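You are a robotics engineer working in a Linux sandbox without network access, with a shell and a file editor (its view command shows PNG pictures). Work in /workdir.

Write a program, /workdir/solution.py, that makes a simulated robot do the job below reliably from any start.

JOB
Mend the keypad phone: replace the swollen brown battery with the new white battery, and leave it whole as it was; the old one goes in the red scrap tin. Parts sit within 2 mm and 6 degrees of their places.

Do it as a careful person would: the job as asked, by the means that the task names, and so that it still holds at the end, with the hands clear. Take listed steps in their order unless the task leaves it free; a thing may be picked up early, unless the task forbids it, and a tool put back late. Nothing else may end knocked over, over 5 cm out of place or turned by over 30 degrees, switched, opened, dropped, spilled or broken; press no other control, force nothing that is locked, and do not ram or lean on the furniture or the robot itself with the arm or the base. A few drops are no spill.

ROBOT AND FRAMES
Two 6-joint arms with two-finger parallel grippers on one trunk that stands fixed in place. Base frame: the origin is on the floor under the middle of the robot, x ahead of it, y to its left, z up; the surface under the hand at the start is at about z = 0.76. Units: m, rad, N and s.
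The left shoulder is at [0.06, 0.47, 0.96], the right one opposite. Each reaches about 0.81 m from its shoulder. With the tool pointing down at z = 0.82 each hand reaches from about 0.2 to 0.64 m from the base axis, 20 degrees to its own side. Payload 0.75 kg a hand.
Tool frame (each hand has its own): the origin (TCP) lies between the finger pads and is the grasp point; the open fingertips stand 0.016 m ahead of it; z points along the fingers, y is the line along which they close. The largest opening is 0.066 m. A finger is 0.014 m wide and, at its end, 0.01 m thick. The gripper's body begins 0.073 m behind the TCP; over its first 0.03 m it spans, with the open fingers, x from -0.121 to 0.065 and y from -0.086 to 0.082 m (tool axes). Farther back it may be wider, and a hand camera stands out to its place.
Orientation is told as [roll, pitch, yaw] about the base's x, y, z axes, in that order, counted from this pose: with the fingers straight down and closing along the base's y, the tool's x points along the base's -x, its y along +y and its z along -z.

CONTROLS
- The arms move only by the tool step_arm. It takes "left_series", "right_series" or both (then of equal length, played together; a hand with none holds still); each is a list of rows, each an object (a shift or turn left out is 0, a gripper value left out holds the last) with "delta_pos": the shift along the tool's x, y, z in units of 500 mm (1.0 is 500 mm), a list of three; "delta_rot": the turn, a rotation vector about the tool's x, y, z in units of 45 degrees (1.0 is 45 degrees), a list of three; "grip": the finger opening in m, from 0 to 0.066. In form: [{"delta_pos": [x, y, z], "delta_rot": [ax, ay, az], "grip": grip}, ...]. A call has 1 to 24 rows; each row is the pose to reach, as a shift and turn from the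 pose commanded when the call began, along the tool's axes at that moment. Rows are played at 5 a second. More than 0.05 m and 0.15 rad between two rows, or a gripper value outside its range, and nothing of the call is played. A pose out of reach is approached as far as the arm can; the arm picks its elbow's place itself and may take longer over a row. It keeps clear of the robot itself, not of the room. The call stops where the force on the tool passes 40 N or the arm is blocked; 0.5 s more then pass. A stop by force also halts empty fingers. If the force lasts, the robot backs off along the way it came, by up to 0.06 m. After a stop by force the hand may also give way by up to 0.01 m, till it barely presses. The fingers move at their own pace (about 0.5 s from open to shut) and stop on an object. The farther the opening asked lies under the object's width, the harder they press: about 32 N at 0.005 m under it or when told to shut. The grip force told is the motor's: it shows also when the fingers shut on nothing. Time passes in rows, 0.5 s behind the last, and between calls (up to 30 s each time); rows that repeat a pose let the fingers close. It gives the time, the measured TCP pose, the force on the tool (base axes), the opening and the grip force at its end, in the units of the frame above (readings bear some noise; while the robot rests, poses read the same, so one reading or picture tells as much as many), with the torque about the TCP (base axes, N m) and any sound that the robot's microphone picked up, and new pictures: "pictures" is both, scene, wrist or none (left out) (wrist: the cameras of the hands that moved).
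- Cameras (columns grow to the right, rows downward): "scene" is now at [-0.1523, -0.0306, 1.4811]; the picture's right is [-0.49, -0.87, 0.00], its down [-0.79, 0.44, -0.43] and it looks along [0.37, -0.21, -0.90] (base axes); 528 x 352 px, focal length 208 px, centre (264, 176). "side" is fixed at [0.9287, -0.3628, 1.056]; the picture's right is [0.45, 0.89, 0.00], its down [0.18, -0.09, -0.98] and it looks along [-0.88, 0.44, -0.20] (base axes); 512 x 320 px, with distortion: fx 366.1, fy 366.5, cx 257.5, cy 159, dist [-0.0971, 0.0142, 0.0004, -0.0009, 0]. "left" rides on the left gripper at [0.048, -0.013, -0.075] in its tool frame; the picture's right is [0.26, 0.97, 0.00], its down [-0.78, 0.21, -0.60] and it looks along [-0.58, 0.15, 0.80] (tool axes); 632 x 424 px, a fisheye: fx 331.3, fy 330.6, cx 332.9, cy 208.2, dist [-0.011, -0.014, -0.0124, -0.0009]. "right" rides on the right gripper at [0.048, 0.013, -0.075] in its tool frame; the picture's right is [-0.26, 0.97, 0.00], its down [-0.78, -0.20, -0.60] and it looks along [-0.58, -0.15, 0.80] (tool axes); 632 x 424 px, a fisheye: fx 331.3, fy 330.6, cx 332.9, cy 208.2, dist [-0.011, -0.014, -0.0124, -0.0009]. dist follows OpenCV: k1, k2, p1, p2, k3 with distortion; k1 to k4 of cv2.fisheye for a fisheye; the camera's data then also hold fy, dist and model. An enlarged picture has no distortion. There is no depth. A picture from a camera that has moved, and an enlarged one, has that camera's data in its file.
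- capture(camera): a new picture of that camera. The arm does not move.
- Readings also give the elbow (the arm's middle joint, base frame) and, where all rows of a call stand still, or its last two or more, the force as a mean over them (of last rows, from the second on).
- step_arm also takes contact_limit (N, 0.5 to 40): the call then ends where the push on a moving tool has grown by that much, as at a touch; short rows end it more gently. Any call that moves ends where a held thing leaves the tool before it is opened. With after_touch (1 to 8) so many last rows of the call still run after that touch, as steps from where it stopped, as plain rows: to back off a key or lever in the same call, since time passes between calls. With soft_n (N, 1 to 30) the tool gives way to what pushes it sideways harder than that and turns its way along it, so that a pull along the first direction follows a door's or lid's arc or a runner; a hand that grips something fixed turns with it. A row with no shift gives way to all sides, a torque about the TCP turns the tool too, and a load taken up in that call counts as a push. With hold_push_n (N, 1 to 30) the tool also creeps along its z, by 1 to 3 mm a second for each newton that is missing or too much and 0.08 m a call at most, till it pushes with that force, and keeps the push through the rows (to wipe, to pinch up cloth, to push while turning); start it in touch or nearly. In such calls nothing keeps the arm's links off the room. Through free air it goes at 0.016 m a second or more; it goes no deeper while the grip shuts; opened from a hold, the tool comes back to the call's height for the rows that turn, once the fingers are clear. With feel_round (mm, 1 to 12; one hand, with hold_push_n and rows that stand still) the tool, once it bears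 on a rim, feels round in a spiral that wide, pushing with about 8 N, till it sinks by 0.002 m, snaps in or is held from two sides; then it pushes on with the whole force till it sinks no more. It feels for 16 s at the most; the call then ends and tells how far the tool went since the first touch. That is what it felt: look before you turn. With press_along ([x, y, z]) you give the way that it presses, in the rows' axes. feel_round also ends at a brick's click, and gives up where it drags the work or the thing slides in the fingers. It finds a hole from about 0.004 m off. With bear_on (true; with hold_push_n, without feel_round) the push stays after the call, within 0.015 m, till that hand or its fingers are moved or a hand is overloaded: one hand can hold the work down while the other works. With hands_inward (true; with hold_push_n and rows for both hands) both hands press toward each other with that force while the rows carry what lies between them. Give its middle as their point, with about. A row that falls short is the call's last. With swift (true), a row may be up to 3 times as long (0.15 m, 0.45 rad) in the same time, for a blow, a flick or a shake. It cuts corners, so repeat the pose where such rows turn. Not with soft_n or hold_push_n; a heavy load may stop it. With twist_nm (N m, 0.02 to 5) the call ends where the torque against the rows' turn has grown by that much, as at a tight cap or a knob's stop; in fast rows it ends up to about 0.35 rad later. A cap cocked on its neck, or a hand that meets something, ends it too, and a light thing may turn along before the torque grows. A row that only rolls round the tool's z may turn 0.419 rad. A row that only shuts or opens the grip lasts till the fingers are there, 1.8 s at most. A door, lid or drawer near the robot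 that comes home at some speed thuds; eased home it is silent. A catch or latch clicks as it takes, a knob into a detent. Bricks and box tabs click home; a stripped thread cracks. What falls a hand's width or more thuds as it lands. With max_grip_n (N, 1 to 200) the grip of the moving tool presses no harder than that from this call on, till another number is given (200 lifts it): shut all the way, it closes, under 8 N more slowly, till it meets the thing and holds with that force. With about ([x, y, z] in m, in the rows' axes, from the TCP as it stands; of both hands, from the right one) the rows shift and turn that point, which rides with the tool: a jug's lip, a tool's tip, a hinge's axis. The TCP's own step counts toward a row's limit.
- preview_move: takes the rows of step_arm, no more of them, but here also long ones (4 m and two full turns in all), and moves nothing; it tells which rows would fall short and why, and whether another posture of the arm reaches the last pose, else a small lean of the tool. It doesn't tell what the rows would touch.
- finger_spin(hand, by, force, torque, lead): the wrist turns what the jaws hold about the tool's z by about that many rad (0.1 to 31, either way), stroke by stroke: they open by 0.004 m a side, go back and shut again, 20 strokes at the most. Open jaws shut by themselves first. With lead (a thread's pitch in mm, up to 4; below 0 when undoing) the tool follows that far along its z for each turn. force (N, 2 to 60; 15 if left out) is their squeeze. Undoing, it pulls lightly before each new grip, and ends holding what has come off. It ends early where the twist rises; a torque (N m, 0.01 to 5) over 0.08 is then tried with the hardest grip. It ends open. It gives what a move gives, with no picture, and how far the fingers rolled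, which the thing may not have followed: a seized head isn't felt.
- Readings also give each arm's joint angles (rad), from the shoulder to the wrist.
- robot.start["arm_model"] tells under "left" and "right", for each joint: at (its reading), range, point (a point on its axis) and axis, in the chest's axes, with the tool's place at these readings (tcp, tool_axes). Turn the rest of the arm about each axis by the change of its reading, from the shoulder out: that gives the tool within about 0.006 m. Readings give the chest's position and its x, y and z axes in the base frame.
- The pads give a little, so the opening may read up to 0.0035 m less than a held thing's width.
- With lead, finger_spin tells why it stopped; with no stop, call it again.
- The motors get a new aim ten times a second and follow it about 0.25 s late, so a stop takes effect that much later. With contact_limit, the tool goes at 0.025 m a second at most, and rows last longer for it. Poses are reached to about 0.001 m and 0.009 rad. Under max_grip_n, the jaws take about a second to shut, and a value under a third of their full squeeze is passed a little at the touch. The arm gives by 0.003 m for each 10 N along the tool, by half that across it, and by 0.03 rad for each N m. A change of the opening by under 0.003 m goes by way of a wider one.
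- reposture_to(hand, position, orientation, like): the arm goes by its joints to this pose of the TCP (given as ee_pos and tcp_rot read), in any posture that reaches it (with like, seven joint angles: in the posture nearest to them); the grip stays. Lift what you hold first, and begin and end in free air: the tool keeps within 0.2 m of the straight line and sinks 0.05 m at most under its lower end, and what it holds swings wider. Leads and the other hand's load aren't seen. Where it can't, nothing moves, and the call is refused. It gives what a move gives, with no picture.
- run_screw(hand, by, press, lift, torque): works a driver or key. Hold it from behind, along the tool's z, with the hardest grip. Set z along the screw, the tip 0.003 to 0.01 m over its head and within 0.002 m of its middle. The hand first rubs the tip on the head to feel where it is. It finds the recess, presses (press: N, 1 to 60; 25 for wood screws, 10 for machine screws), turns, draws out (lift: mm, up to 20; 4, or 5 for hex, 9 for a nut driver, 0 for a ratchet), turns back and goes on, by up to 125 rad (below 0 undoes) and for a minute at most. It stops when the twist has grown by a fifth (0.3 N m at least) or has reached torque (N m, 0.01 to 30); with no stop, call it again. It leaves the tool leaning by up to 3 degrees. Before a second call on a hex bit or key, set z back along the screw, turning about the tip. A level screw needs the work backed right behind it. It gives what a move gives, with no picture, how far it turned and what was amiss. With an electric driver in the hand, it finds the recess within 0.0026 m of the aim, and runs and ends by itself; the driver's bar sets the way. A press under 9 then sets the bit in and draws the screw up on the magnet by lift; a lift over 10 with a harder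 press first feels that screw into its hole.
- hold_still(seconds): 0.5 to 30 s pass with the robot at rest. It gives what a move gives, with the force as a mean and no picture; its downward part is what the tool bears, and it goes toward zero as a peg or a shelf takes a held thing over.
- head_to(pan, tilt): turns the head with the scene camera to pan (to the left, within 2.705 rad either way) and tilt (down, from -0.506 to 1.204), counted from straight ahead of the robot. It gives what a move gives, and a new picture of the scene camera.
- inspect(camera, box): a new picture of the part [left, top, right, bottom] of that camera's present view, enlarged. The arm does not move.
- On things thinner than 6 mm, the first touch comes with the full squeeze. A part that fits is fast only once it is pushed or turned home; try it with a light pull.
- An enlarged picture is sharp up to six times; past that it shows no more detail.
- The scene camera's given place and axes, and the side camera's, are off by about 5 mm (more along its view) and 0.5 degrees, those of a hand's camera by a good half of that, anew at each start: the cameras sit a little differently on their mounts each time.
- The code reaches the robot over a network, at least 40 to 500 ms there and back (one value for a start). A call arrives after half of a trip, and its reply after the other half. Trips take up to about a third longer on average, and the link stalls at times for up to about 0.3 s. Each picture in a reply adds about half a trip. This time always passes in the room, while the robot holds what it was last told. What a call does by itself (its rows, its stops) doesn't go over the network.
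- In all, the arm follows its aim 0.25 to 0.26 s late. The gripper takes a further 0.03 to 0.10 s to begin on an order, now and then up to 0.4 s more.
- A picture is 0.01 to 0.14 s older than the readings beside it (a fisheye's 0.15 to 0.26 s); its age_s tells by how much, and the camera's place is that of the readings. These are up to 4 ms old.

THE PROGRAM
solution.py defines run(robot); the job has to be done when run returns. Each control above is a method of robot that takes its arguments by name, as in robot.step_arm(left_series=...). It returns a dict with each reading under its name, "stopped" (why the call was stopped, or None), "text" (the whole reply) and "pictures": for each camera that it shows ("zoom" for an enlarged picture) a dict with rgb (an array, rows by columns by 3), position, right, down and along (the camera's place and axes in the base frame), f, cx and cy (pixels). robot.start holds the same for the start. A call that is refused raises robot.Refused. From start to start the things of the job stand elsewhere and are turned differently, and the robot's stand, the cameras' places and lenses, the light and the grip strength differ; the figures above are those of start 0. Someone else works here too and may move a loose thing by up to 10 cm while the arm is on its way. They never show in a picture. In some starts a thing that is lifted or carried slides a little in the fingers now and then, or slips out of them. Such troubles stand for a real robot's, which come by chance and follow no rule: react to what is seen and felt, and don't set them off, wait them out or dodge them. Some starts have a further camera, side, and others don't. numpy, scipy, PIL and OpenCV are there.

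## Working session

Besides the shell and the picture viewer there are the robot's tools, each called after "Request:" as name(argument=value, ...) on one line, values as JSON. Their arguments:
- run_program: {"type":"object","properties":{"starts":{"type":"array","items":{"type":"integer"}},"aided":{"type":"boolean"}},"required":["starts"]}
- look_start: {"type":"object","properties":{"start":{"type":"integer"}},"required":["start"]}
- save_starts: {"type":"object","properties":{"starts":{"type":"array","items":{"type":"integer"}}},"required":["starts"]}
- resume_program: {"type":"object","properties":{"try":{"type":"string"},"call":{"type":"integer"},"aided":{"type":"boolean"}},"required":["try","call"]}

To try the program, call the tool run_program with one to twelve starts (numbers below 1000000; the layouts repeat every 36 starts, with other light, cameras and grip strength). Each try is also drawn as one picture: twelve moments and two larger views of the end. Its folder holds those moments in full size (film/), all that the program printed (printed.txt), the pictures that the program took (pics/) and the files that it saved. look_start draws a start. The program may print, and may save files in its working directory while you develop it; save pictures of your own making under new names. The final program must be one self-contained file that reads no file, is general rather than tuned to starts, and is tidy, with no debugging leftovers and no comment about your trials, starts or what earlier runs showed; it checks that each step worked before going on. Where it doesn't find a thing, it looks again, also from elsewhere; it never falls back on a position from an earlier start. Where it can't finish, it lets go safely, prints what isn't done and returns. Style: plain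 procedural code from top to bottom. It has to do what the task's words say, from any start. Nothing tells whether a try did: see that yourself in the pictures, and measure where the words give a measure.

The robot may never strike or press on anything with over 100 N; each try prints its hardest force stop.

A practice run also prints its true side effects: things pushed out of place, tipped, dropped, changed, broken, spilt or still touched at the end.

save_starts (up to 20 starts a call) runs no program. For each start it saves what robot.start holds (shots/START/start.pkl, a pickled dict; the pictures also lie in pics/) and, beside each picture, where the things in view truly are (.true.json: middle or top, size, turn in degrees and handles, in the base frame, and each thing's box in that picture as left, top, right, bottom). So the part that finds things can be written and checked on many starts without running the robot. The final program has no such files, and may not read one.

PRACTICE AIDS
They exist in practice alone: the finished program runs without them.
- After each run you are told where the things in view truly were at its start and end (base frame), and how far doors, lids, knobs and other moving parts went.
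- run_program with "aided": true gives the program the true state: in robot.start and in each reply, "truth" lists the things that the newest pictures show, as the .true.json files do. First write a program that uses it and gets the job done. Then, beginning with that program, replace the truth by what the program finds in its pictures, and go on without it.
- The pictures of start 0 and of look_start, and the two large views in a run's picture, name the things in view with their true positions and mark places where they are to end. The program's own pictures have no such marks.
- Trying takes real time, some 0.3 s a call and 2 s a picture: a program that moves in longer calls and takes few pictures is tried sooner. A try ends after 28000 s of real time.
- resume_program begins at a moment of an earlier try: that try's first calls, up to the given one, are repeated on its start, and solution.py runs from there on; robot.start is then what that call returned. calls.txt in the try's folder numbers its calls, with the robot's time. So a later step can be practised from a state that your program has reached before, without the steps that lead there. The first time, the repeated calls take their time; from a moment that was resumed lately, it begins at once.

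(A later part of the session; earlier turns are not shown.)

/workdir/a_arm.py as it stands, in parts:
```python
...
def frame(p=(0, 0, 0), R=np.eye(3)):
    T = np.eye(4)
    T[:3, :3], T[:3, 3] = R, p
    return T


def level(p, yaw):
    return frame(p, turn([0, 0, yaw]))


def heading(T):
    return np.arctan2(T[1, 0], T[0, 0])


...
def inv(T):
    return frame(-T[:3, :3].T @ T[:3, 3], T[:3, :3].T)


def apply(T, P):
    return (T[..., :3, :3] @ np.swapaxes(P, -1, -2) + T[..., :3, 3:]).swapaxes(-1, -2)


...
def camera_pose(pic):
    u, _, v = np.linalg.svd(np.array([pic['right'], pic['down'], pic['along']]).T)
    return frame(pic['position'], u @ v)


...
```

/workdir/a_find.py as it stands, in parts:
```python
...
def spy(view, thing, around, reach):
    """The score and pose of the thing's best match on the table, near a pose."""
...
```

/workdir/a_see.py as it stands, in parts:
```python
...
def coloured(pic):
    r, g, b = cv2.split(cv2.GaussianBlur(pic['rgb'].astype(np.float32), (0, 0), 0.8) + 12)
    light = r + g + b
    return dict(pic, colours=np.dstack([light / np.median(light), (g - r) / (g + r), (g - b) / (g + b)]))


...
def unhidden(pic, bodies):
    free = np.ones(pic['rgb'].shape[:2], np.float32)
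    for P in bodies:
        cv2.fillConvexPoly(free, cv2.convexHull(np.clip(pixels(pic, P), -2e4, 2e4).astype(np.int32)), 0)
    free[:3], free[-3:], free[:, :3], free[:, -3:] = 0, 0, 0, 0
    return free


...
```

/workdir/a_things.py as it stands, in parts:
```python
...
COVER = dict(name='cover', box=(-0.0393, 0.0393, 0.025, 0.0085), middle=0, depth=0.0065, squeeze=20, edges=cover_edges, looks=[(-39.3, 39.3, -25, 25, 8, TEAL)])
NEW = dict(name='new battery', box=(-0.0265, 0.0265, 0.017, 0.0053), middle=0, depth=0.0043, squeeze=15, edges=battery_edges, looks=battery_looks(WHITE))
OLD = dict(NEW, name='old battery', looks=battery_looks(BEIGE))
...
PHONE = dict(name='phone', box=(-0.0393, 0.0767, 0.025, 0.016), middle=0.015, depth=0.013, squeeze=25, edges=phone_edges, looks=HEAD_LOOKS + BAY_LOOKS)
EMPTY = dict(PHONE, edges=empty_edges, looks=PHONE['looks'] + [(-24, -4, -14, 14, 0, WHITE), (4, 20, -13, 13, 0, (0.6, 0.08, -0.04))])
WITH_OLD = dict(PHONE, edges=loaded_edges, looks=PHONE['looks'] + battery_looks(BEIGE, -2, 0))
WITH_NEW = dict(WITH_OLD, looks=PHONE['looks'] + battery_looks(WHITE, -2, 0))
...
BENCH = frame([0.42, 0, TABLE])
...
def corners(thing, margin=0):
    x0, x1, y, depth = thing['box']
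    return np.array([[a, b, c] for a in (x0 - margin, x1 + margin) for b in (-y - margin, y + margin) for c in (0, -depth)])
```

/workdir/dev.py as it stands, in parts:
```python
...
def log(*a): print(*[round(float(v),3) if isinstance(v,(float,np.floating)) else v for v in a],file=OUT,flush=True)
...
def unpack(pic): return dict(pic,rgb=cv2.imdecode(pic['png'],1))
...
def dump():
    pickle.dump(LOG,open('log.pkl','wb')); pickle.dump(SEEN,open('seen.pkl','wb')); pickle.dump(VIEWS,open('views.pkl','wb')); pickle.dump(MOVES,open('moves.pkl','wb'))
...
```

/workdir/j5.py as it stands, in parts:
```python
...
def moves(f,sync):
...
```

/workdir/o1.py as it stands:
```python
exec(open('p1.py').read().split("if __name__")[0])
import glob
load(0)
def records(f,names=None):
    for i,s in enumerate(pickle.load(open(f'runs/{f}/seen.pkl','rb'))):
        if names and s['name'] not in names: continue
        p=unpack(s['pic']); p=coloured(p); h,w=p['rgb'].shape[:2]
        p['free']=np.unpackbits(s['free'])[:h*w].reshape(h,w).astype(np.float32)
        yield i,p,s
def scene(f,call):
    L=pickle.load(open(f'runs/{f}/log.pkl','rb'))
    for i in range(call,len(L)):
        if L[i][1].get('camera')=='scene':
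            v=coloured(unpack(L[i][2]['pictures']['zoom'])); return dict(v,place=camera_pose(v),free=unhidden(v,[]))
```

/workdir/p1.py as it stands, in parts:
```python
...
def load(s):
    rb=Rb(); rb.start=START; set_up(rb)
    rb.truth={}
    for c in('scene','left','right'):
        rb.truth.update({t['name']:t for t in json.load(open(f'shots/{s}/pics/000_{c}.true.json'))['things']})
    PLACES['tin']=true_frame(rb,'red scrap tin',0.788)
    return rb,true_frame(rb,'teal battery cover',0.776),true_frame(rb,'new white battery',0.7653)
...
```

View /workdir/pics/m.png

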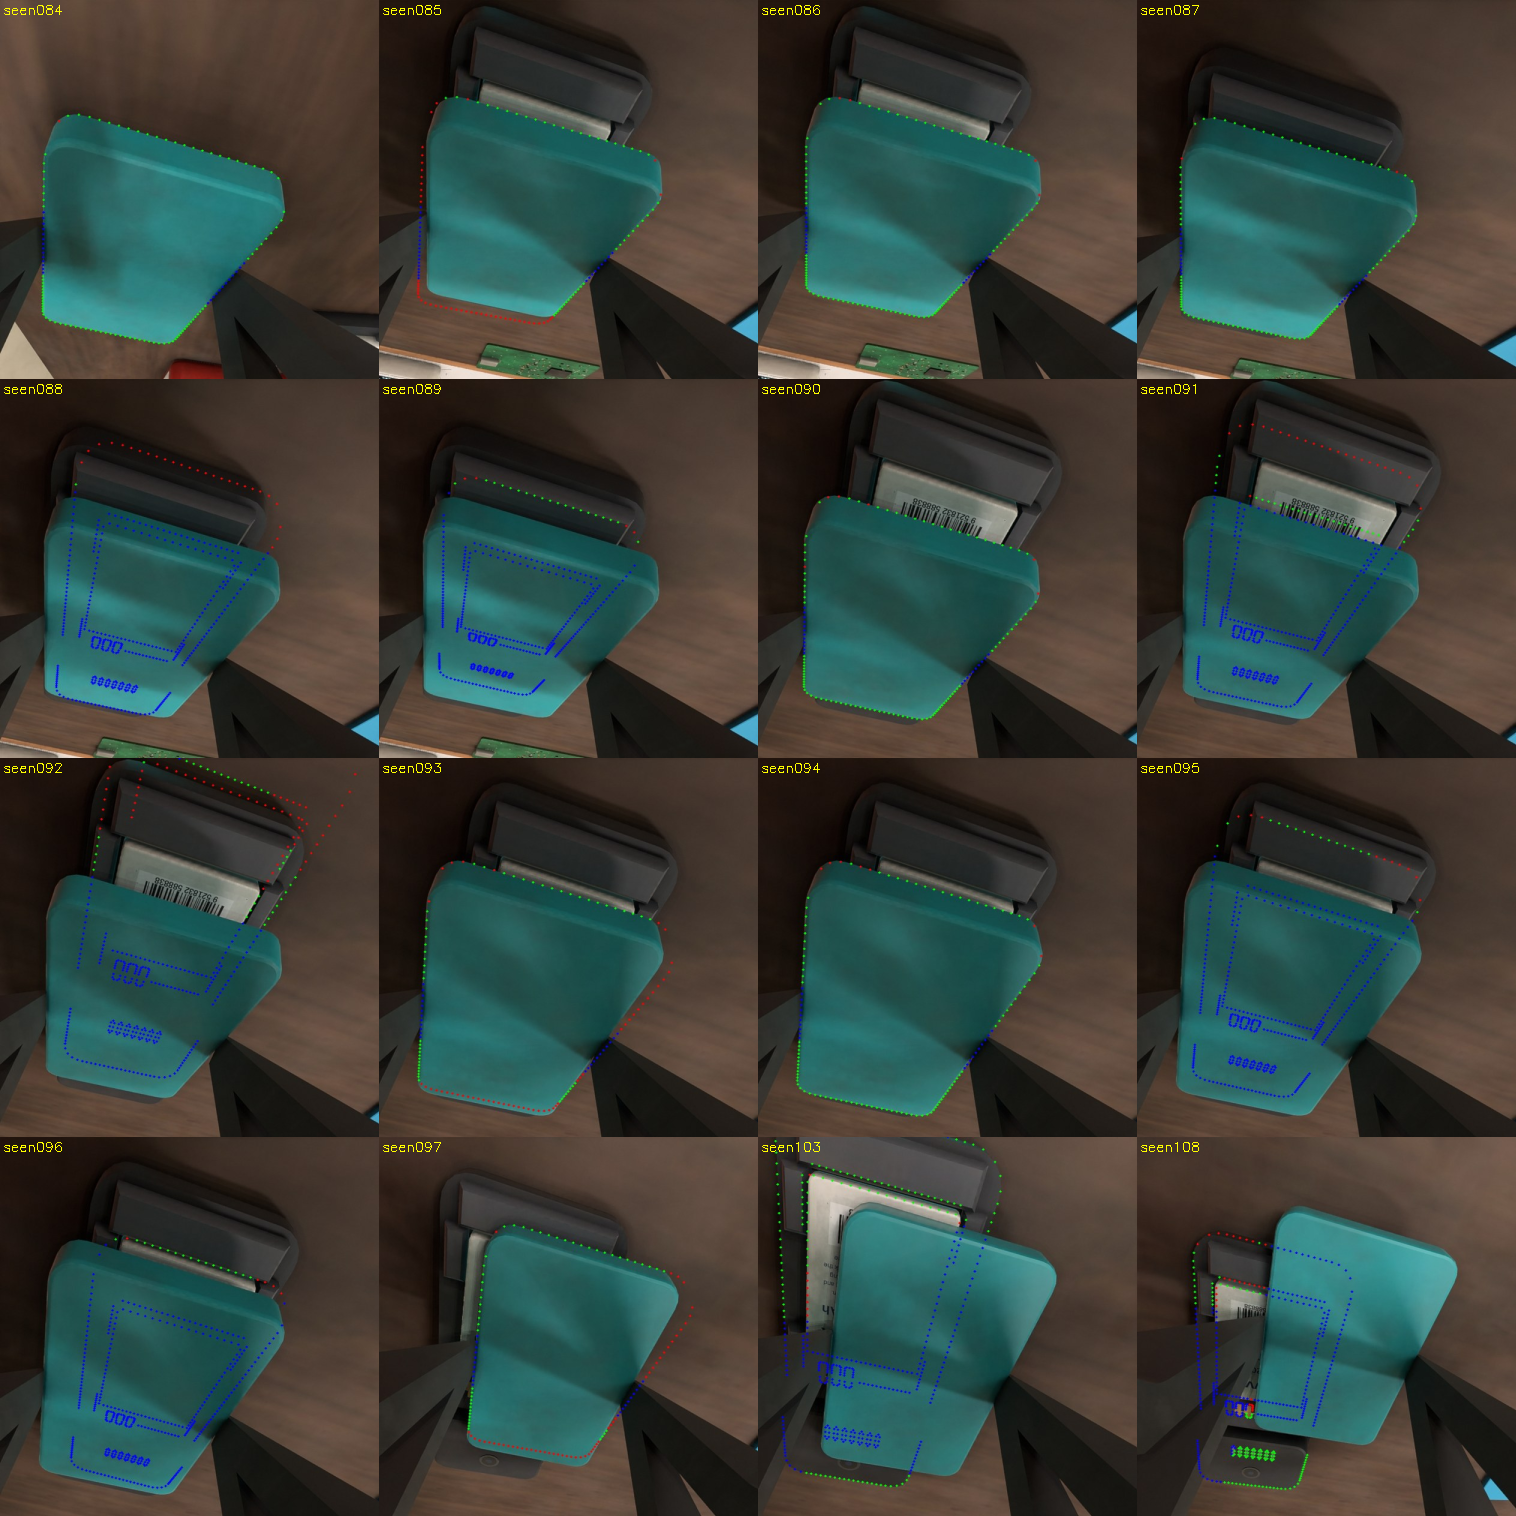

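```bash
cd /workdir && cat > j6.py <<'E'
import pickle,sys,numpy as np
np.set_printoptions(suppress=True, linewidth=220, precision=3)
M=pickle.load(open('runs/%s/moves.pkl'%sys.argv[1],'rb'))
for h,c,l,first,q,qm,b in M:
    if int(sys.argv[2])<=c<=int(sys.argv[3]): print(h[0],c,int(l),'q',q,'dq',(q-first)*1000//1,'err',(qm-q)*1000//1,'bias',b*1000//1)
E
python3 j6.py 033_start4 186 232; python3 - <<'E'
import pickle
L=pickle.load(open('/workdir/runs/033_start4/log.pkl','rb'))
print(L[220][2]['text']); print(L[0][2]['arm_model']['left']['range'])
E
```

```text
l 187 0 q [ 1.115  0.934  0.902 -0.452  1.158  1.318] dq [  685.  1204. -1235.  -452.  -126.   889.] err [-1. -2. -7. -3.  6.  0.] bias [  0.   3. -15.   1.   2.  -1.]
l 190 0 q [ 0.89   0.495  1.767  0.577  0.668 -1.311] dq [ -224.  -438.   872.  1031.  -496. -2630.] err [-4.  1. -7.  1. -1. -4.] bias [  0.   3. -15.   1.   2.  -1.]
l 192 1 q [ 0.91   0.567  1.721  0.495  0.682 -1.321] dq [ 23.  71. -40. -84.  13.  -8.] err [-2.  6. -8.  1.  4. -5.] bias [  0.   3. -15.   1.   2.  -1.]
l 194 1 q [ 0.908  0.598  1.724  0.522  0.65  -1.355] dq [ -2.  24.  10.  24. -37. -29.] err [-4.  1. -6.  7.  1. -9.] bias [  1.  -2. -10.   0.  -1.   2.]
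l 196 1 q [ 0.907  0.629  1.725  0.551  0.623 -1.389] dq [  3.  28.   5.  21. -29. -26.] err [-4. -2.  6.  1. -9.  0.] bias [ 1. -3. -7. -5. -2.  8.]
l 198 1 q [ 0.909  0.631  1.724  0.558  0.622 -1.395] dq [ -2.  35.   2.  26. -32. -35.] err [-4.  3. -4. -1.  4. -1.] bias [  3.  -2. -11.  -6.   4.   7.]
l 201 0 q [ 0.906  0.589  1.72   0.526  0.668 -1.357] dq [ -1. -46.  -1. -32.  39.  39.] err [ 3. -1. -9. -9.  4.  9.] bias [  5.  -4. -11.  -5.   1.   8.]
l 204 0 q [ 1.125  1.034  0.799 -0.544  1.174  1.355] dq [  216.   490.  -907. -1032.   457.  2664.] err [ 1. -7. -2. -7.  3.  5.] bias [  5.  -4. -11.  -5.   1.   8.]
l 206 1 q [ 1.153  1.025  0.864 -0.646  1.13   1.446] dq [ -3.  22.   4.  -8. -23.  15.] err [ 1.  0. -3. -9.  0.  7.] bias [  5.  -4. -11.  -5.   1.   8.]
l 208 1 q [ 1.091  1.12   0.625 -0.449  1.274  1.255] dq [  1.   9.  27.  -5. -34.  17.] err [  1.   2. -23.   0.  14.   0.] bias [ 4. -4. -9.  0.  0.  3.]
l 210 1 q [ 1.09   1.12   0.621 -0.431  1.28   1.258] dq [  1.   9.  27.  -5. -34.  17.] err [ 2. -9.  0.  0. -1.  1.] bias [ 4. -5.  4.  0. -9.  2.]
l 212 1 q [ 1.04   1.214  0.396 -0.298  1.495  1.146] dq [  0.  22.   0.  -1. -22.   7.] err [  4.  -8.  34.  -1. -23.   4.] bias [ 4.  0.  4.  0. -9.  1.]
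l 214 1 q [ 1.     1.227  0.396 -0.219  1.452  1.065] dq [ -2.  22.   0.  -1. -23.   3.] err [  1. -15.  24.  -3.  -7.  -3.] bias [ 4.  5.  4.  0.  4. -2.]
l 216 1 q [ 1.029  1.218  0.396 -0.202  1.53   1.109] dq [ -3.  22.   0.  -1. -23.   2.] err [ 1.  4. -1.  2. 14. -2.] bias [ 3. 14.  4.  0.  9. -2.]
l 218 1 q [ 1.022  1.215  0.396 -0.185  1.546  1.105] dq [ -3.  22.   0.  -1. -23.   1.] err [ 1.  5. -1.  2.  4. -3.] bias [ 2. 11.  4.  0. -1. -2.]
l 220 1 q [ 1.019  1.213  0.396 -0.176  1.555  1.102] dq [ -3.  21.   0.  -1. -23.   1.] err [-3.  9.  3.  0.  2. -7.] bias [ 1.  8.  4.  0. -4. -2.]
l 222 1 q [ 1.016  1.216  0.396 -0.166  1.565  1.094] dq [ -3.  21.   0.  -1. -22.   1.] err [  1.  14. -15.  -1.   9.  -4.] bias [ 3.  2.  4.  0. -5. -2.]
l 224 1 q [ 1.014  1.215  0.396 -0.16   1.552  1.093] dq [ -3.  22.   0.  -1. -23.   1.] err [ -2. -12.  15.   1. -14.  -2.] bias [  2.  -8.   4.   0. -11.  -2.]
l 226 1 q [ 1.008  1.215  0.396 -0.15   1.569  1.089] dq [ -3.  21.   0.  -1. -22.   1.] err [ 2. 12. -6.  0.  5. -3.] bias [ 3.  0.  4.  0. -3. -2.]
l 228 1 q [ 1.007  1.216  0.396 -0.141  1.562  1.082] dq [ -3.  21.   0.  -1. -23.   0.] err [ -3. -10.  22.  -1. -14.   3.] bias [ 1. -8.  4.  0. -6. -2.]
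l 230 0 q [ 1.175  0.933  0.888 -0.057  1.339  0.586] dq [ 170. -252.  491.   84. -253. -495.] err [ 0.  3.  9.  2.  7. -3.] bias [ 2. -2.  4.  0.  3. -2.]
l 232 0 q [ 1.169  0.959  0.934 -0.042  1.255  0.576] dq [ -7.  21.  36.  12. -92.  -7.] err [-1.  6.  7. -1.  5. -6.] bias [ 2. -2.  4.  0.  3. -2.]
clock: 523.9
left_ee_pos: [0.4034, -0.0172, 0.7945]
left_tcp_rot: [0.114, -0.138, 0.068]
left_contact_force: [-3.3, 2.9, -0.5]
left_ft_torque: [-0.04, -0.02, -0.02]
left_opening: 0.0493
left_gripper_force: 16.5
left_joint angles: [1.016, 1.222, 0.0, 0.4, -0.175, 1.557, 1.096]
left_elbow: [0.2205, 0.214, 1.0065]
right_ee_pos: [0.3, -0.3601, 0.98]
right_tcp_rot: [-0.005, 0.012, -0.002]
right_contact_force: [-0.4, -0.4, 0.4]
right_ft_torque: [0.03, -0.03, 0.0]
right_opening: 0.066
right_gripper_force: 0.1
right_joint angles: [0.429, -0.265, 0.0, 2.126, 0.002, 1.297, 0.431]
right_elbow: [0.0418, -0.4781, 1.2639]
left joints allow a turn about the tool's z of: [4.014, -1.92]
chest position: [0.0002, 0.0019, 0.9598]
chest axes: [[1.0, 0.0, 0.0], [0.0, 1.0, 0.0], [0.0, 0.0, 1.0]]
head pan, tilt: [0.0, 0.948]
[[-3.05433, 3.05433], [-1.81514, 1.22173], [0.0, 0.0], [0.03491, 3.10669], [-3.05433, 3.05433], [-1.8326, 2.19911], [-3.05433, 3.05433]]
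```

```bash
cd /workdir && cat > v1.py <<'E'
# gather all distinct scene views with truth
exec(open('o1.py').read())
import os
out=[]; 
for f in sorted(glob.glob('runs/*/views.pkl')):
    r=f.split('/')[1]; L=pickle.load(open(f'runs/{r}/log.pkl','rb')); prev=None; tr={}
    for i,(n,k,o,c) in enumerate(L):
        tr.update({t['name']:t for t in o.get('truth',[])})
        if k.get('camera')=='scene' and 'truth' in o:
            T={a:tr[b] for a,b in dict(ph='black keypad phone',cv='teal battery cover',nb='new white battery',ob='swollen brown battery',tin='red scrap tin').items() if b in {t['name'] for t in o['truth']}}
            key=(r[4:],)+tuple((a,*np.round(np.array(t['centre'])/0.004),round(t['yaw']/4)) for a,t in T.items())
            if key not in {v['key'] for v in out}: out.append(dict(key=key,run=r,call=i,pic=o['pictures']['zoom'],T=T))
print(len(out)); pickle.dump(out,open('allviews.pkl','wb'))
v=out[-1]; print(v['T'], unpack(v['pic'])['rgb'].shape, v['pic']['f'])
E
export OMP_NUM_THREADS=1; python3 v1.py
```

```text
101
{'ph': {'name': 'black keypad phone', 'centre': [0.367, -0.08, 0.768], 'size': [0.05, 0.116, 0.016], 'yaw': -87.0, 'tilt': 0, 'foot_top_z': [0.76, 0.776]}, 'cv': {'name': 'teal battery cover', 'centre': [0.349, -0.081, 0.772], 'size': [0.05, 0.079, 0.008], 'yaw': -86.0, 'tilt': 0, 'foot_top_z': [0.768, 0.776]}, 'nb': {'name': 'new white battery', 'centre': [0.347, -0.081, 0.77], 'size': [0.034, 0.053, 0.006], 'yaw': -87.0, 'tilt': 0, 'foot_top_z': [0.767, 0.773]}, 'ob': {'name': 'swollen brown battery', 'centre': [0.357, -0.179, 0.767], 'size': [0.034, 0.053, 0.006], 'yaw': 161.0, 'tilt': 0, 'foot_top_z': [0.764, 0.769]}, 'tin': {'name': 'red scrap tin', 'centre': [0.357, -0.183, 0.774], 'size': [0.09, 0.12, 0.028], 'yaw': -86.0, 'tilt':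 0, 'foot_top_z': [0.76, 0.788]}} (352, 528, 3) 646.1
```

```bash
cd /workdir && cat > v2.py <<'E'
exec(open('o1.py').read())
log=lambda *a:None
V=pickle.load(open('allviews.pkl','rb'))
def view_of(v):
    p=coloured(unpack(v['pic'])); return dict(p,place=camera_pose(p),free=unhidden(p,[]))
def tf(t,z,dx=0): return level([*t['centre'][:2],z],np.radians(t['yaw']+90))@frame([dx,0,0])
def without(pic,thing,T,m=0.004): return dict(pic,free=pic['free']*unhidden(pic,[apply(inv(pic['place'])@T,corners(thing,m))]))
def err(T,G): return '%3.0f/%4.0f'%(np.linalg.norm(T[:2,3]-G[:2,3])*1000,np.degrees((heading(T)-heading(G)+np.pi)%(2*np.pi)-np.pi))
def state(T):
    P=tf(T['ph'],0.776,-0.0187); s=''
    for k in('cv','ob','nb'):
        if k in T:
            d=inv(P)@tf(T[k],0.776)
            if abs(d[0,3]-0.019)<0.085 and abs(d[1,3])<0.045: s+=k[0].upper() if np.linalg.norm(d[:2,3])<0.005 else k[0]
    return s or '-'
if __name__=='__main__':
  for i,v in list(enumerate(V))[int(sys.argv[1])::2]:
    view=view_of(v); T=v['T']; P=tf(T['ph'],0.776,-0.0187)
    sc,C=spy(view,COVER,BENCH,0.28); m=without(view,COVER,C,0.003)
    R=[spy(m,f,BENCH,0.28) for f in(EMPTY,WITH_OLD,WITH_NEW)]
    sp,Pf=max(R,key=lambda r:r[0]); m2=without(m,PHONE,Pf,0.002)
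    N=[spy(m2,f,BENCH,0.28) for f in(NEW,OLD)]
    print('%3d %-12s %3d %-3s cv %.2f %s |'%(i,v['run'],v['call'],state(T),sc,err(C,tf(T['cv'],0))),' '.join('%.2f %s'%(s,err(X,P)) for s,X in R),'|',' '.join('%.2f %s'%(s,err(X,tf(T[k],0)) if k in T else '   -    ') for (s,X),k in zip(N,('nb','ob'))),flush=True)
E
export OMP_NUM_THREADS=1; time (python3 v2.py 0 > v2a.txt & python3 v2.py 1 > v2b.txt; wait); sort -n v2a.txt v2b.txt | sort -k4,4 -s | cut -c1-130
```

```text
  2 029_start18   77 -   cv 0.93   6/ 180 | 0.81   8/   1 0.72   6/   1 0.76   6/   1 | 0.90   6/   3 0.76 312/-132
  3 029_start18  132 -   cv 0.93   6/ 180 | 0.81   8/   1 0.72   6/   1 0.76   6/   1 | 0.91   5/  -0 0.76 363/-135
  4 029_start18  179 -   cv 0.93   6/ 180 | 0.81   8/   1 0.72   6/   1 0.76   6/   1 | 0.92   6/  -0 0.78 342/-138
  5 029_start18  185 -   cv 0.93   6/ 180 | 0.81   8/   1 0.72   6/   1 0.76   6/   1 | 0.92   5/  -0 0.77 365/-138
 33 032_start0    74 -   cv 0.92   5/  -1 | 0.81   2/   1 0.74   4/   1 0.78   4/   1 | 0.88   8/   0 0.77 126/ -52
 39 032_start1   104 -   cv 0.94   5/   1 | 0.83   8/  -2 0.74   7/  -2 0.79   7/  -2 | 0.90   6/  -1 0.74 157/  75
 40 032_start1   152 -   cv 0.93   5/   1 | 0.82   8/  -1 0.75   7/  -1 0.79   7/  -1 | 0.91   6/  -1 0.74 201/  54
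 45 032_start18   75 -   cv 0.92   6/   2 | 0.81   8/  -1 0.72   6/  -1 0.76   6/  -1 | 0.90   5/   3 0.76 312/   3
 51 032_start5    93 -   cv 0.93  14/   0 | 0.84  10/  -4 0.72  10/  -4 0.75  10/  -4 | 0.91  16/  -2 0.81  13/  -2
 52 032_start5   118 -   cv 0.93  14/   0 | 0.84  10/  -4 0.72  10/  -4 0.75  10/  -4 | 0.91  16/  -2 0.78 333/-119
 53 032_start5   129 -   cv 0.93  14/   0 | 0.84  10/  -4 0.72  10/  -4 0.75  10/  -4 | 0.91  16/  -2 0.78 335/-119
 54 032_start5   159 -   cv 0.93  14/   0 | 0.84  10/  -4 0.72  10/  -4 0.75  10/  -4 | 0.92  14/   0 0.78 259/ -50
 55 032_start5   205 -   cv 0.94  14/   0 | 0.84   8/  -5 0.72   9/  -5 0.75   9/  -5 | 0.92  14/  -2 0.78 144/ -74
 57 032_start5   251 -   cv 0.93  14/   1 | 0.84   9/  -5 0.72  10/  -5 0.75   9/  -5 | 0.82  15/-180 0.69  98/ -89
 62 033_start12  139 -   cv 0.90   7/   0 | 0.82   4/  -2 0.71   3/  -2 0.74   2/  -5 | 0.91   8/  -1 0.77 157/-170
 63 033_start12  167 -   cv 0.90   7/   0 | 0.77   6/  -5 0.69   7/  -5 0.72   8/  -5 | 0.90   8/   2 0.76 157/-170
 64 033_start12  192 -   cv 0.90   7/   0 | 0.79   3/  -3 0.73   5/  -3 0.75   5/  -3 | 0.92   8/  -2 0.77 157/-164
 65 033_start12  214 -   cv 0.90   7/   0 | 0.81   4/  -2 0.74   4/  -2 0.76   4/  -2 | 0.91   8/   1 0.76 154/-149
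 66 033_start12  225 -   cv 0.90   7/   0 | 0.81   4/  -3 0.74   4/  -3 0.77   4/  -3 | 0.92   8/  -1 0.77 170/-149
 67 033_start12  239 -   cv 0.90   7/   0 | 0.80   3/  -2 0.74   5/  -2 0.77   5/  -2 | 0.92   9/   0 0.77 170/-146
 73 033_start13  109 -   cv 0.91  14/-180 | 0.80  10/   3 0.71   9/   3 0.75   9/   3 | 0.90  14/  -1 0.77 183/ 147
 74 033_start13  131 -   cv 0.91  14/-180 | 0.73  11/   3 0.70  12/   3 0.74  12/   3 | 0.90  14/  -1 0.77 184/ 147
 75 033_start13  158 -   cv 0.91  14/-180 | 0.76  13/   1 0.73  14/   1 0.76  14/   1 | 0.90  14/  -1 0.77 183/ 147
 83 033_start3    82 -   cv 0.87   5/ 179 | 0.77  11/   3 0.73   9/   3 0.79   9/   3 | 0.82   4/   0 0.70 284/ -16
 84 033_start3   114 -   cv 0.87   5/ 179 | 0.77  11/   3 0.73   9/   3 0.78   9/   3 | 0.82   4/   0 0.70 284/ -16
 88 033_start4   103 -   cv 0.93   6/  -2 | 0.83  12/   1 0.74  10/   1 0.78  10/   1 | 0.91   5/  -2 0.76 273/ 172
 89 033_start4   131 -   cv 0.94   6/   1 | 0.81  13/  -1 0.73  11/  -1 0.77  11/  -1 | 0.91   5/  -2 0.76 273/ 169
 96 033_start6   101 -   cv 0.92  11/-178 | 0.81  13/   1 0.71  12/   1 0.75  12/   1 | 0.88   9/  -3 0.74 235/ 103
 97 033_start6   127 -   cv 0.93  11/-178 | 0.79  13/   0 0.71  10/   0 0.75  11/   0 | 0.88   9/  -3 0.74 235/ 103
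 98 033_start6   154 -   cv 0.93  11/-178 | 0.79  13/   0 0.71  10/   0 0.75  11/   0 | 0.93   9/   2 0.79 174/ 130
  0 024_start18    6 C   cv 0.84   6/  -1 | 0.67  11/  -4 0.66  11/  -4 0.67 218/ 107 | 0.50 413/  66 0.41    -    
  8 031_start0     8 C   cv 0.85  11/ 179 | 0.68  10/  -4 0.67  10/  -4 0.70 106/  50 | 0.49 160/  39 0.42    -    
 14 031_start1     8 C   cv 0.84   5/ 179 | 0.70   2/  -4 0.68   2/  -4 0.69 276/ 173 | 0.90   6/  -1 0.73    -    
 15 031_start1    42 C   cv 0.86   6/   1 | 0.73   7/   1 0.71   7/   1 0.69 226/ 130 | 0.90   6/  -1 0.73    -    
 25 031_start5     8 C   cv 0.85  18/-180 | 0.64  15/   3 0.63  15/   3 0.62 217/ -39 | 0.91  16/  -2 0.78    -    
 26 031_start5    44 C   cv 0.84  19/  -1 | 0.74  13/  -1 0.72  13/  -1 0.70  13/  -1 | 0.91  16/  -2 0.78    -    
 49 032_start5    32 C   cv 0.83  19/  -1 | 0.74  14/  -1 0.73  14/  -1 0.71  14/  -1 | 0.91  16/  -2 0.78    -    
 58 033_start12    8 C   cv 0.84  14/   1 | 0.70  10/   1 0.69  10/   1 0.66  88/  25 | 0.92   8/   2 0.77    -    
 59 033_start12   32 C   cv 0.83  13/   1 | 0.73   8/   1 0.71   8/   1 0.69   8/   1 | 0.92   8/   2 0.77    -    
 70 033_start13    8 C   cv 0.79  21/  -2 | 0.67  21/  -5 0.65  21/  -5 0.65 132/ -17 | 0.90  14/  -1 0.77    -    
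 71 033_start13   32 C   cv 0.80  17/   0 | 0.64  31/-180 0.61  13/   0 0.66  97/  60 | 0.68 141/  29 0.57    -    
 78 033_start2     8 C   cv 0.84  11/   0 | 0.71   7/   0 0.70   7/   0 0.68 209/ 129 | 0.89  11/   1 0.77    -    
 79 033_start2    31 C   cv 0.84  10/ 179 | 0.70  10/  -4 0.68  10/  -4 0.68 221/ 176 | 0.89  12/   1 0.77    -    
 81 033_start3     8 C   cv 0.77   6/ 179 | 0.61  30/-178 0.56   8/   2 0.62 186/  77 | 0.51 199/-171 0.44    -    
 85 033_start4     8 C   cv 0.85   4/  -1 | 0.65  10/  -4 0.64  10/  -4 0.67 175/  74 | 0.43 192/ 115 0.36    -    
 86 033_start4    32 C   cv 0.86   5/   0 | 0.64   8/   3 0.63   8/   3 0.67 153/  93 | 0.52 175/   4 0.47    -    
 93 033_start6     8 C   cv 0.85   6/  -1 | 0.66  11/  -4 0.65  11/  -4 0.69 143/ 173 | 0.46 150/ -78 0.42    -    
 94 033_start6    31 C   cv 0.87   7/-179 | 0.64   9/  -2 0.63   9/  -2 0.69 113/-164 | 0.50 137/  81 0.42    -    
 36 032_start0   154 CN  cv 0.84  11/  -1 | 0.69  10/  -4 0.68  10/  -4 0.65  10/  -4 | 0.72 158/ -76 0.71   8/   2
 37 032_start0   172 CN  cv 0.85  11/ 179 | 0.67  10/  -4 0.66  10/  -4 0.64  10/  -4 | 0.72 158/ -76 0.71   8/   2
 42 032_start1   219 CN  cv 0.86   6/ 179 | 0.72   9/   2 0.71   9/   2 0.68   9/   2 | 0.72 256/  56 0.70   8/   0
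 43 032_start1   263 CN  cv 0.85   5/ 178 | 0.71   8/   1 0.69   8/   1 0.67   8/   1 | 0.72 284/ 100 0.70   8/   0
 47 032_start18  145 CN  cv 0.85   6/  -1 | 0.67  11/  -4 0.66  11/  -4 0.63  11/  -4 | 0.70 123/ -76 0.70   7/  -0
 48 032_start18  163 CN  cv 0.84   7/  -1 | 0.67  10/  -4 0.65  10/  -4 0.63  10/  -4 | 0.70 122/ -76 0.70   7/  -0
 69 033_start12  309 CN  cv 0.84  15/   1 | 0.70   7/  -1 0.69   7/  -1 0.66   7/  -1 | 0.72 149/ 154 0.71   9/   1
 77 033_start13  253 CN  cv 0.79  20/ 180 | 0.66  19/  -3 0.65  19/  -3 0.62  19/  -3 | 0.69 134/-177 0.68  18/   0
 92 033_start4   271 CN  cv 0.86   4/   1 | 0.66  11/  -4 0.64  11/  -4 0.62  11/  -4 | 0.71  98/-100 0.70   6/   1
100 033_start6   220 CN  cv 0.85   6/ 179 | 0.67  10/  -3 0.65  10/  -3 0.63  10/  -3 | 0.69 102/-111 0.70   7/   1
  6 029_start18  246 N   cv 0.93   6/ 180 | 0.69   7/   1 0.78   6/   1 0.88   6/   1 | 0.70 123/  58 0.70   7/   0
  7 029_start18  277 N   cv 0.92   6/-179 | 0.69   7/   1 0.78   6/   1 0.88   6/   1 | 0.70 123/  58 0.70   7/   0
 34 032_start0   107 N   cv 0.92   5/  -1 | 0.71   2/   2 0.79   4/   2 0.88   4/   2 | 0.72 156/ -77 0.71   8/   2
 35 032_start0   126 N   cv 0.92   6/-179 | 0.71   2/   2 0.79   4/   2 0.88   4/   2 | 0.72 156/ -77 0.71   8/   2
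 41 032_start1   183 N   cv 0.93   5/   1 | 0.73   8/  -1 0.78   7/  -1 0.89   7/  -1 | 0.72 257/  56 0.70   8/   0
 46 032_start18  107 N   cv 0.92   6/   2 | 0.68   8/  -1 0.78   6/  -1 0.88   6/  -1 | 0.69 123/ -76 0.70   7/  -0
 68 033_start12  270 N   cv 0.90   7/   0 | 0.72   6/  -2 0.80   5/  -2 0.88   5/  -2 | 0.72 150/ 154 0.71   9/   1
 76 033_start13  193 N   cv 0.91  14/-180 | 0.70  14/   1 0.77  15/   1 0.85  15/   1 | 0.68 135/-177 0.68  18/   0
 90 033_start4   178 N   cv 0.94   6/   1 | 0.70  12/  -1 0.78  10/  -1 0.88  10/  -1 | 0.71 101/ -99 0.70   6/   1
 91 033_start4   240 N   cv 0.93   6/-180 | 0.70  11/   2 0.77  10/  -1 0.87  10/  -1 | 0.71  97/-100 0.70   6/   1
 99 033_start6   183 N   cv 0.93  11/-178 | 0.68  12/   0 0.77  11/   0 0.86  11/   0 | 0.69 101/-111 0.70   7/   1
  1 029_start18   46 O   cv 0.93   6/ 180 | 0.65   7/   1 0.83   7/   1 0.76   7/   1 | 0.90   6/   3 0.76 219/ -74
  9 031_start0   127 O   cv 0.92   6/ 180 | 0.68   4/  -1 0.84   4/  -1 0.78   4/  -1 | 0.88   8/   3 0.76 110/-130
 10 031_start0   220 O   cv 0.93   6/ 179 | 0.68   4/  -1 0.84   4/  -1 0.78   4/  -1 | 0.88   8/   3 0.76 110/-130
 11 031_start0   244 O   cv 0.92   6/   1 | 0.68   4/  -1 0.84   4/  -1 0.78   4/  -1 | 0.88   8/   3 0.76 110/-130
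 12 031_start0   268 O   cv 0.91   6/   2 | 0.68   4/  -1 0.84   4/  -1 0.78   4/  -1 | 0.88   8/   3 0.76 110/-130
 13 031_start0   292 O   cv 0.92   6/   1 | 0.68   4/  -1 0.84   4/  -1 0.78   4/  -1 | 0.88   8/   3 0.76 110/-130
 16 031_start1    81 O   cv 0.93   7/   1 | 0.68   8/  -2 0.85   7/  -2 0.79   7/  -2 | 0.90   6/  -1 0.73 225/ 130
 17 031_start1   121 O   cv 0.94   6/   1 | 0.68   8/  -2 0.85   7/  -2 0.79   7/  -2 | 0.90   6/  -1 0.73 225/ 130
 18 031_start1   156 O   cv 0.93   5/-180 | 0.68   8/  -2 0.85   7/  -2 0.79   7/  -2 | 0.90   6/  -1 0.73 225/ 130
 19 031_start1   195 O   cv 0.94   7/  -1 | 0.68   8/  -2 0.85   7/  -2 0.79   7/  -2 | 0.90   6/  -1 0.73 225/ 130
 20 031_start1   206 O   cv 0.93   6/  -1 | 0.68   8/  -2 0.85   7/  -2 0.79   7/  -2 | 0.90   6/  -1 0.74 225/ 130
 21 031_start1   231 O   cv 0.93   6/-178 | 0.68   8/  -2 0.85   7/  -2 0.79   7/  -2 | 0.90   6/  -1 0.73 225/ 130
 22 031_start1   263 O   cv 0.93   7/  -1 | 0.68   8/  -2 0.85   7/  -2 0.79   7/  -2 | 0.90   6/  -1 0.73 225/ 130
 23 031_start18   46 O   cv 0.92   6/-179 | 0.64   8/  -1 0.83   7/  -1 0.76   7/  -1 | 0.90   6/   3 0.76 219/ -73
 24 031_start18   70 O   cv 0.91   5/-180 | 0.64   8/  -1 0.83   7/  -1 0.76   7/  -1 | 0.90   6/   3 0.76 219/ -73
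 27 031_start5    82 O   cv 0.93  14/   1 | 0.72  10/  -4 0.85  12/  -1 0.79  12/  -1 | 0.91  16/  -2 0.78 209/-127
 28 031_start5   112 O   cv 0.93  13/  -2 | 0.72  10/  -4 0.84  12/  -1 0.79  12/  -1 | 0.91  16/  -2 0.78 209/-127
 29 031_start5   150 O   cv 0.93  13/  -1 | 0.72  10/  -4 0.85  12/  -1 0.79  12/  -1 | 0.91  16/  -2 0.78 209/-130
 30 031_start5   187 O   cv 0.93  13/  -1 | 0.72  10/  -4 0.84  12/  -1 0.79  12/  -1 | 0.91  16/  -2 0.78 209/-127
 31 031_start5   390 O   cv 0.92  13/ 179 | 0.72  10/  -4 0.84  12/  -1 0.79  12/  -1 | 0.91  16/  -2 0.78 209/-127
 32 032_start0    45 O   cv 0.92   5/  -1 | 0.68   5/  -1 0.84   4/  -1 0.78   4/  -1 | 0.91   6/   0 0.77 111/-130
 38 032_start1    72 O   cv 0.93   5/   1 | 0.68   9/  -2 0.85   7/  -2 0.79   7/  -2 | 0.90   6/  -1 0.73 225/ 130
 44 032_start18   46 O   cv 0.92   6/   2 | 0.64   8/  -1 0.83   7/  -1 0.76   7/  -1 | 0.90   5/   3 0.76 219/ -73
 50 032_start5    72 O   cv 0.93  14/   0 | 0.72  11/  -4 0.85  12/  -4 0.79  11/  -1 | 0.91  16/  -2 0.78 211/-127
 61 033_start12  109 O   cv 0.90   7/   0 | 0.73   7/  -3 0.85   5/  -3 0.80   5/  -3 | 0.91   8/  -1 0.77  80/-105
 72 033_start13   74 O   cv 0.91  14/-180 | 0.66  13/   0 0.81  11/   0 0.76  11/   0 | 0.90  14/  -1 0.77 100/  60
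 82 033_start3    47 O   cv 0.87   5/ 179 | 0.66  11/   2 0.80   9/   2 0.75   9/  -1 | 0.82   4/   0 0.70 186/  75
 87 033_start4    74 O   cv 0.93   6/  -2 | 0.68  12/   1 0.84  10/   1 0.78  10/   1 | 0.91   5/   1 0.76 151/  91
 95 033_start6    72 O   cv 0.92  11/-178 | 0.65  12/  -2 0.83  11/   1 0.76  11/   1 | 0.88   9/  -3 0.74 108/  16
 60 033_start12   78 cO  cv 0.76  19/-179 | 0.78   7/  -0 0.77   7/  -0 0.69  82/-105 | 0.91   8/  -1 0.77  80/-105
 80 033_start2    71 cO  cv 0.80   8/  -2 | 0.60   6/  -2 0.82   8/  -2 0.73   6/  -2 | 0.89  11/   1 0.77 263/ 142
 56 032_start5   224 n   cv 0.87  14/   1 | 0.80   8/  -5 0.69   9/  -5 0.72  10/  -5 | 0.88  16/   0 0.73 116/ -68
real	6m25.102s
user	12m22.963s
sys	0m2.541s
```

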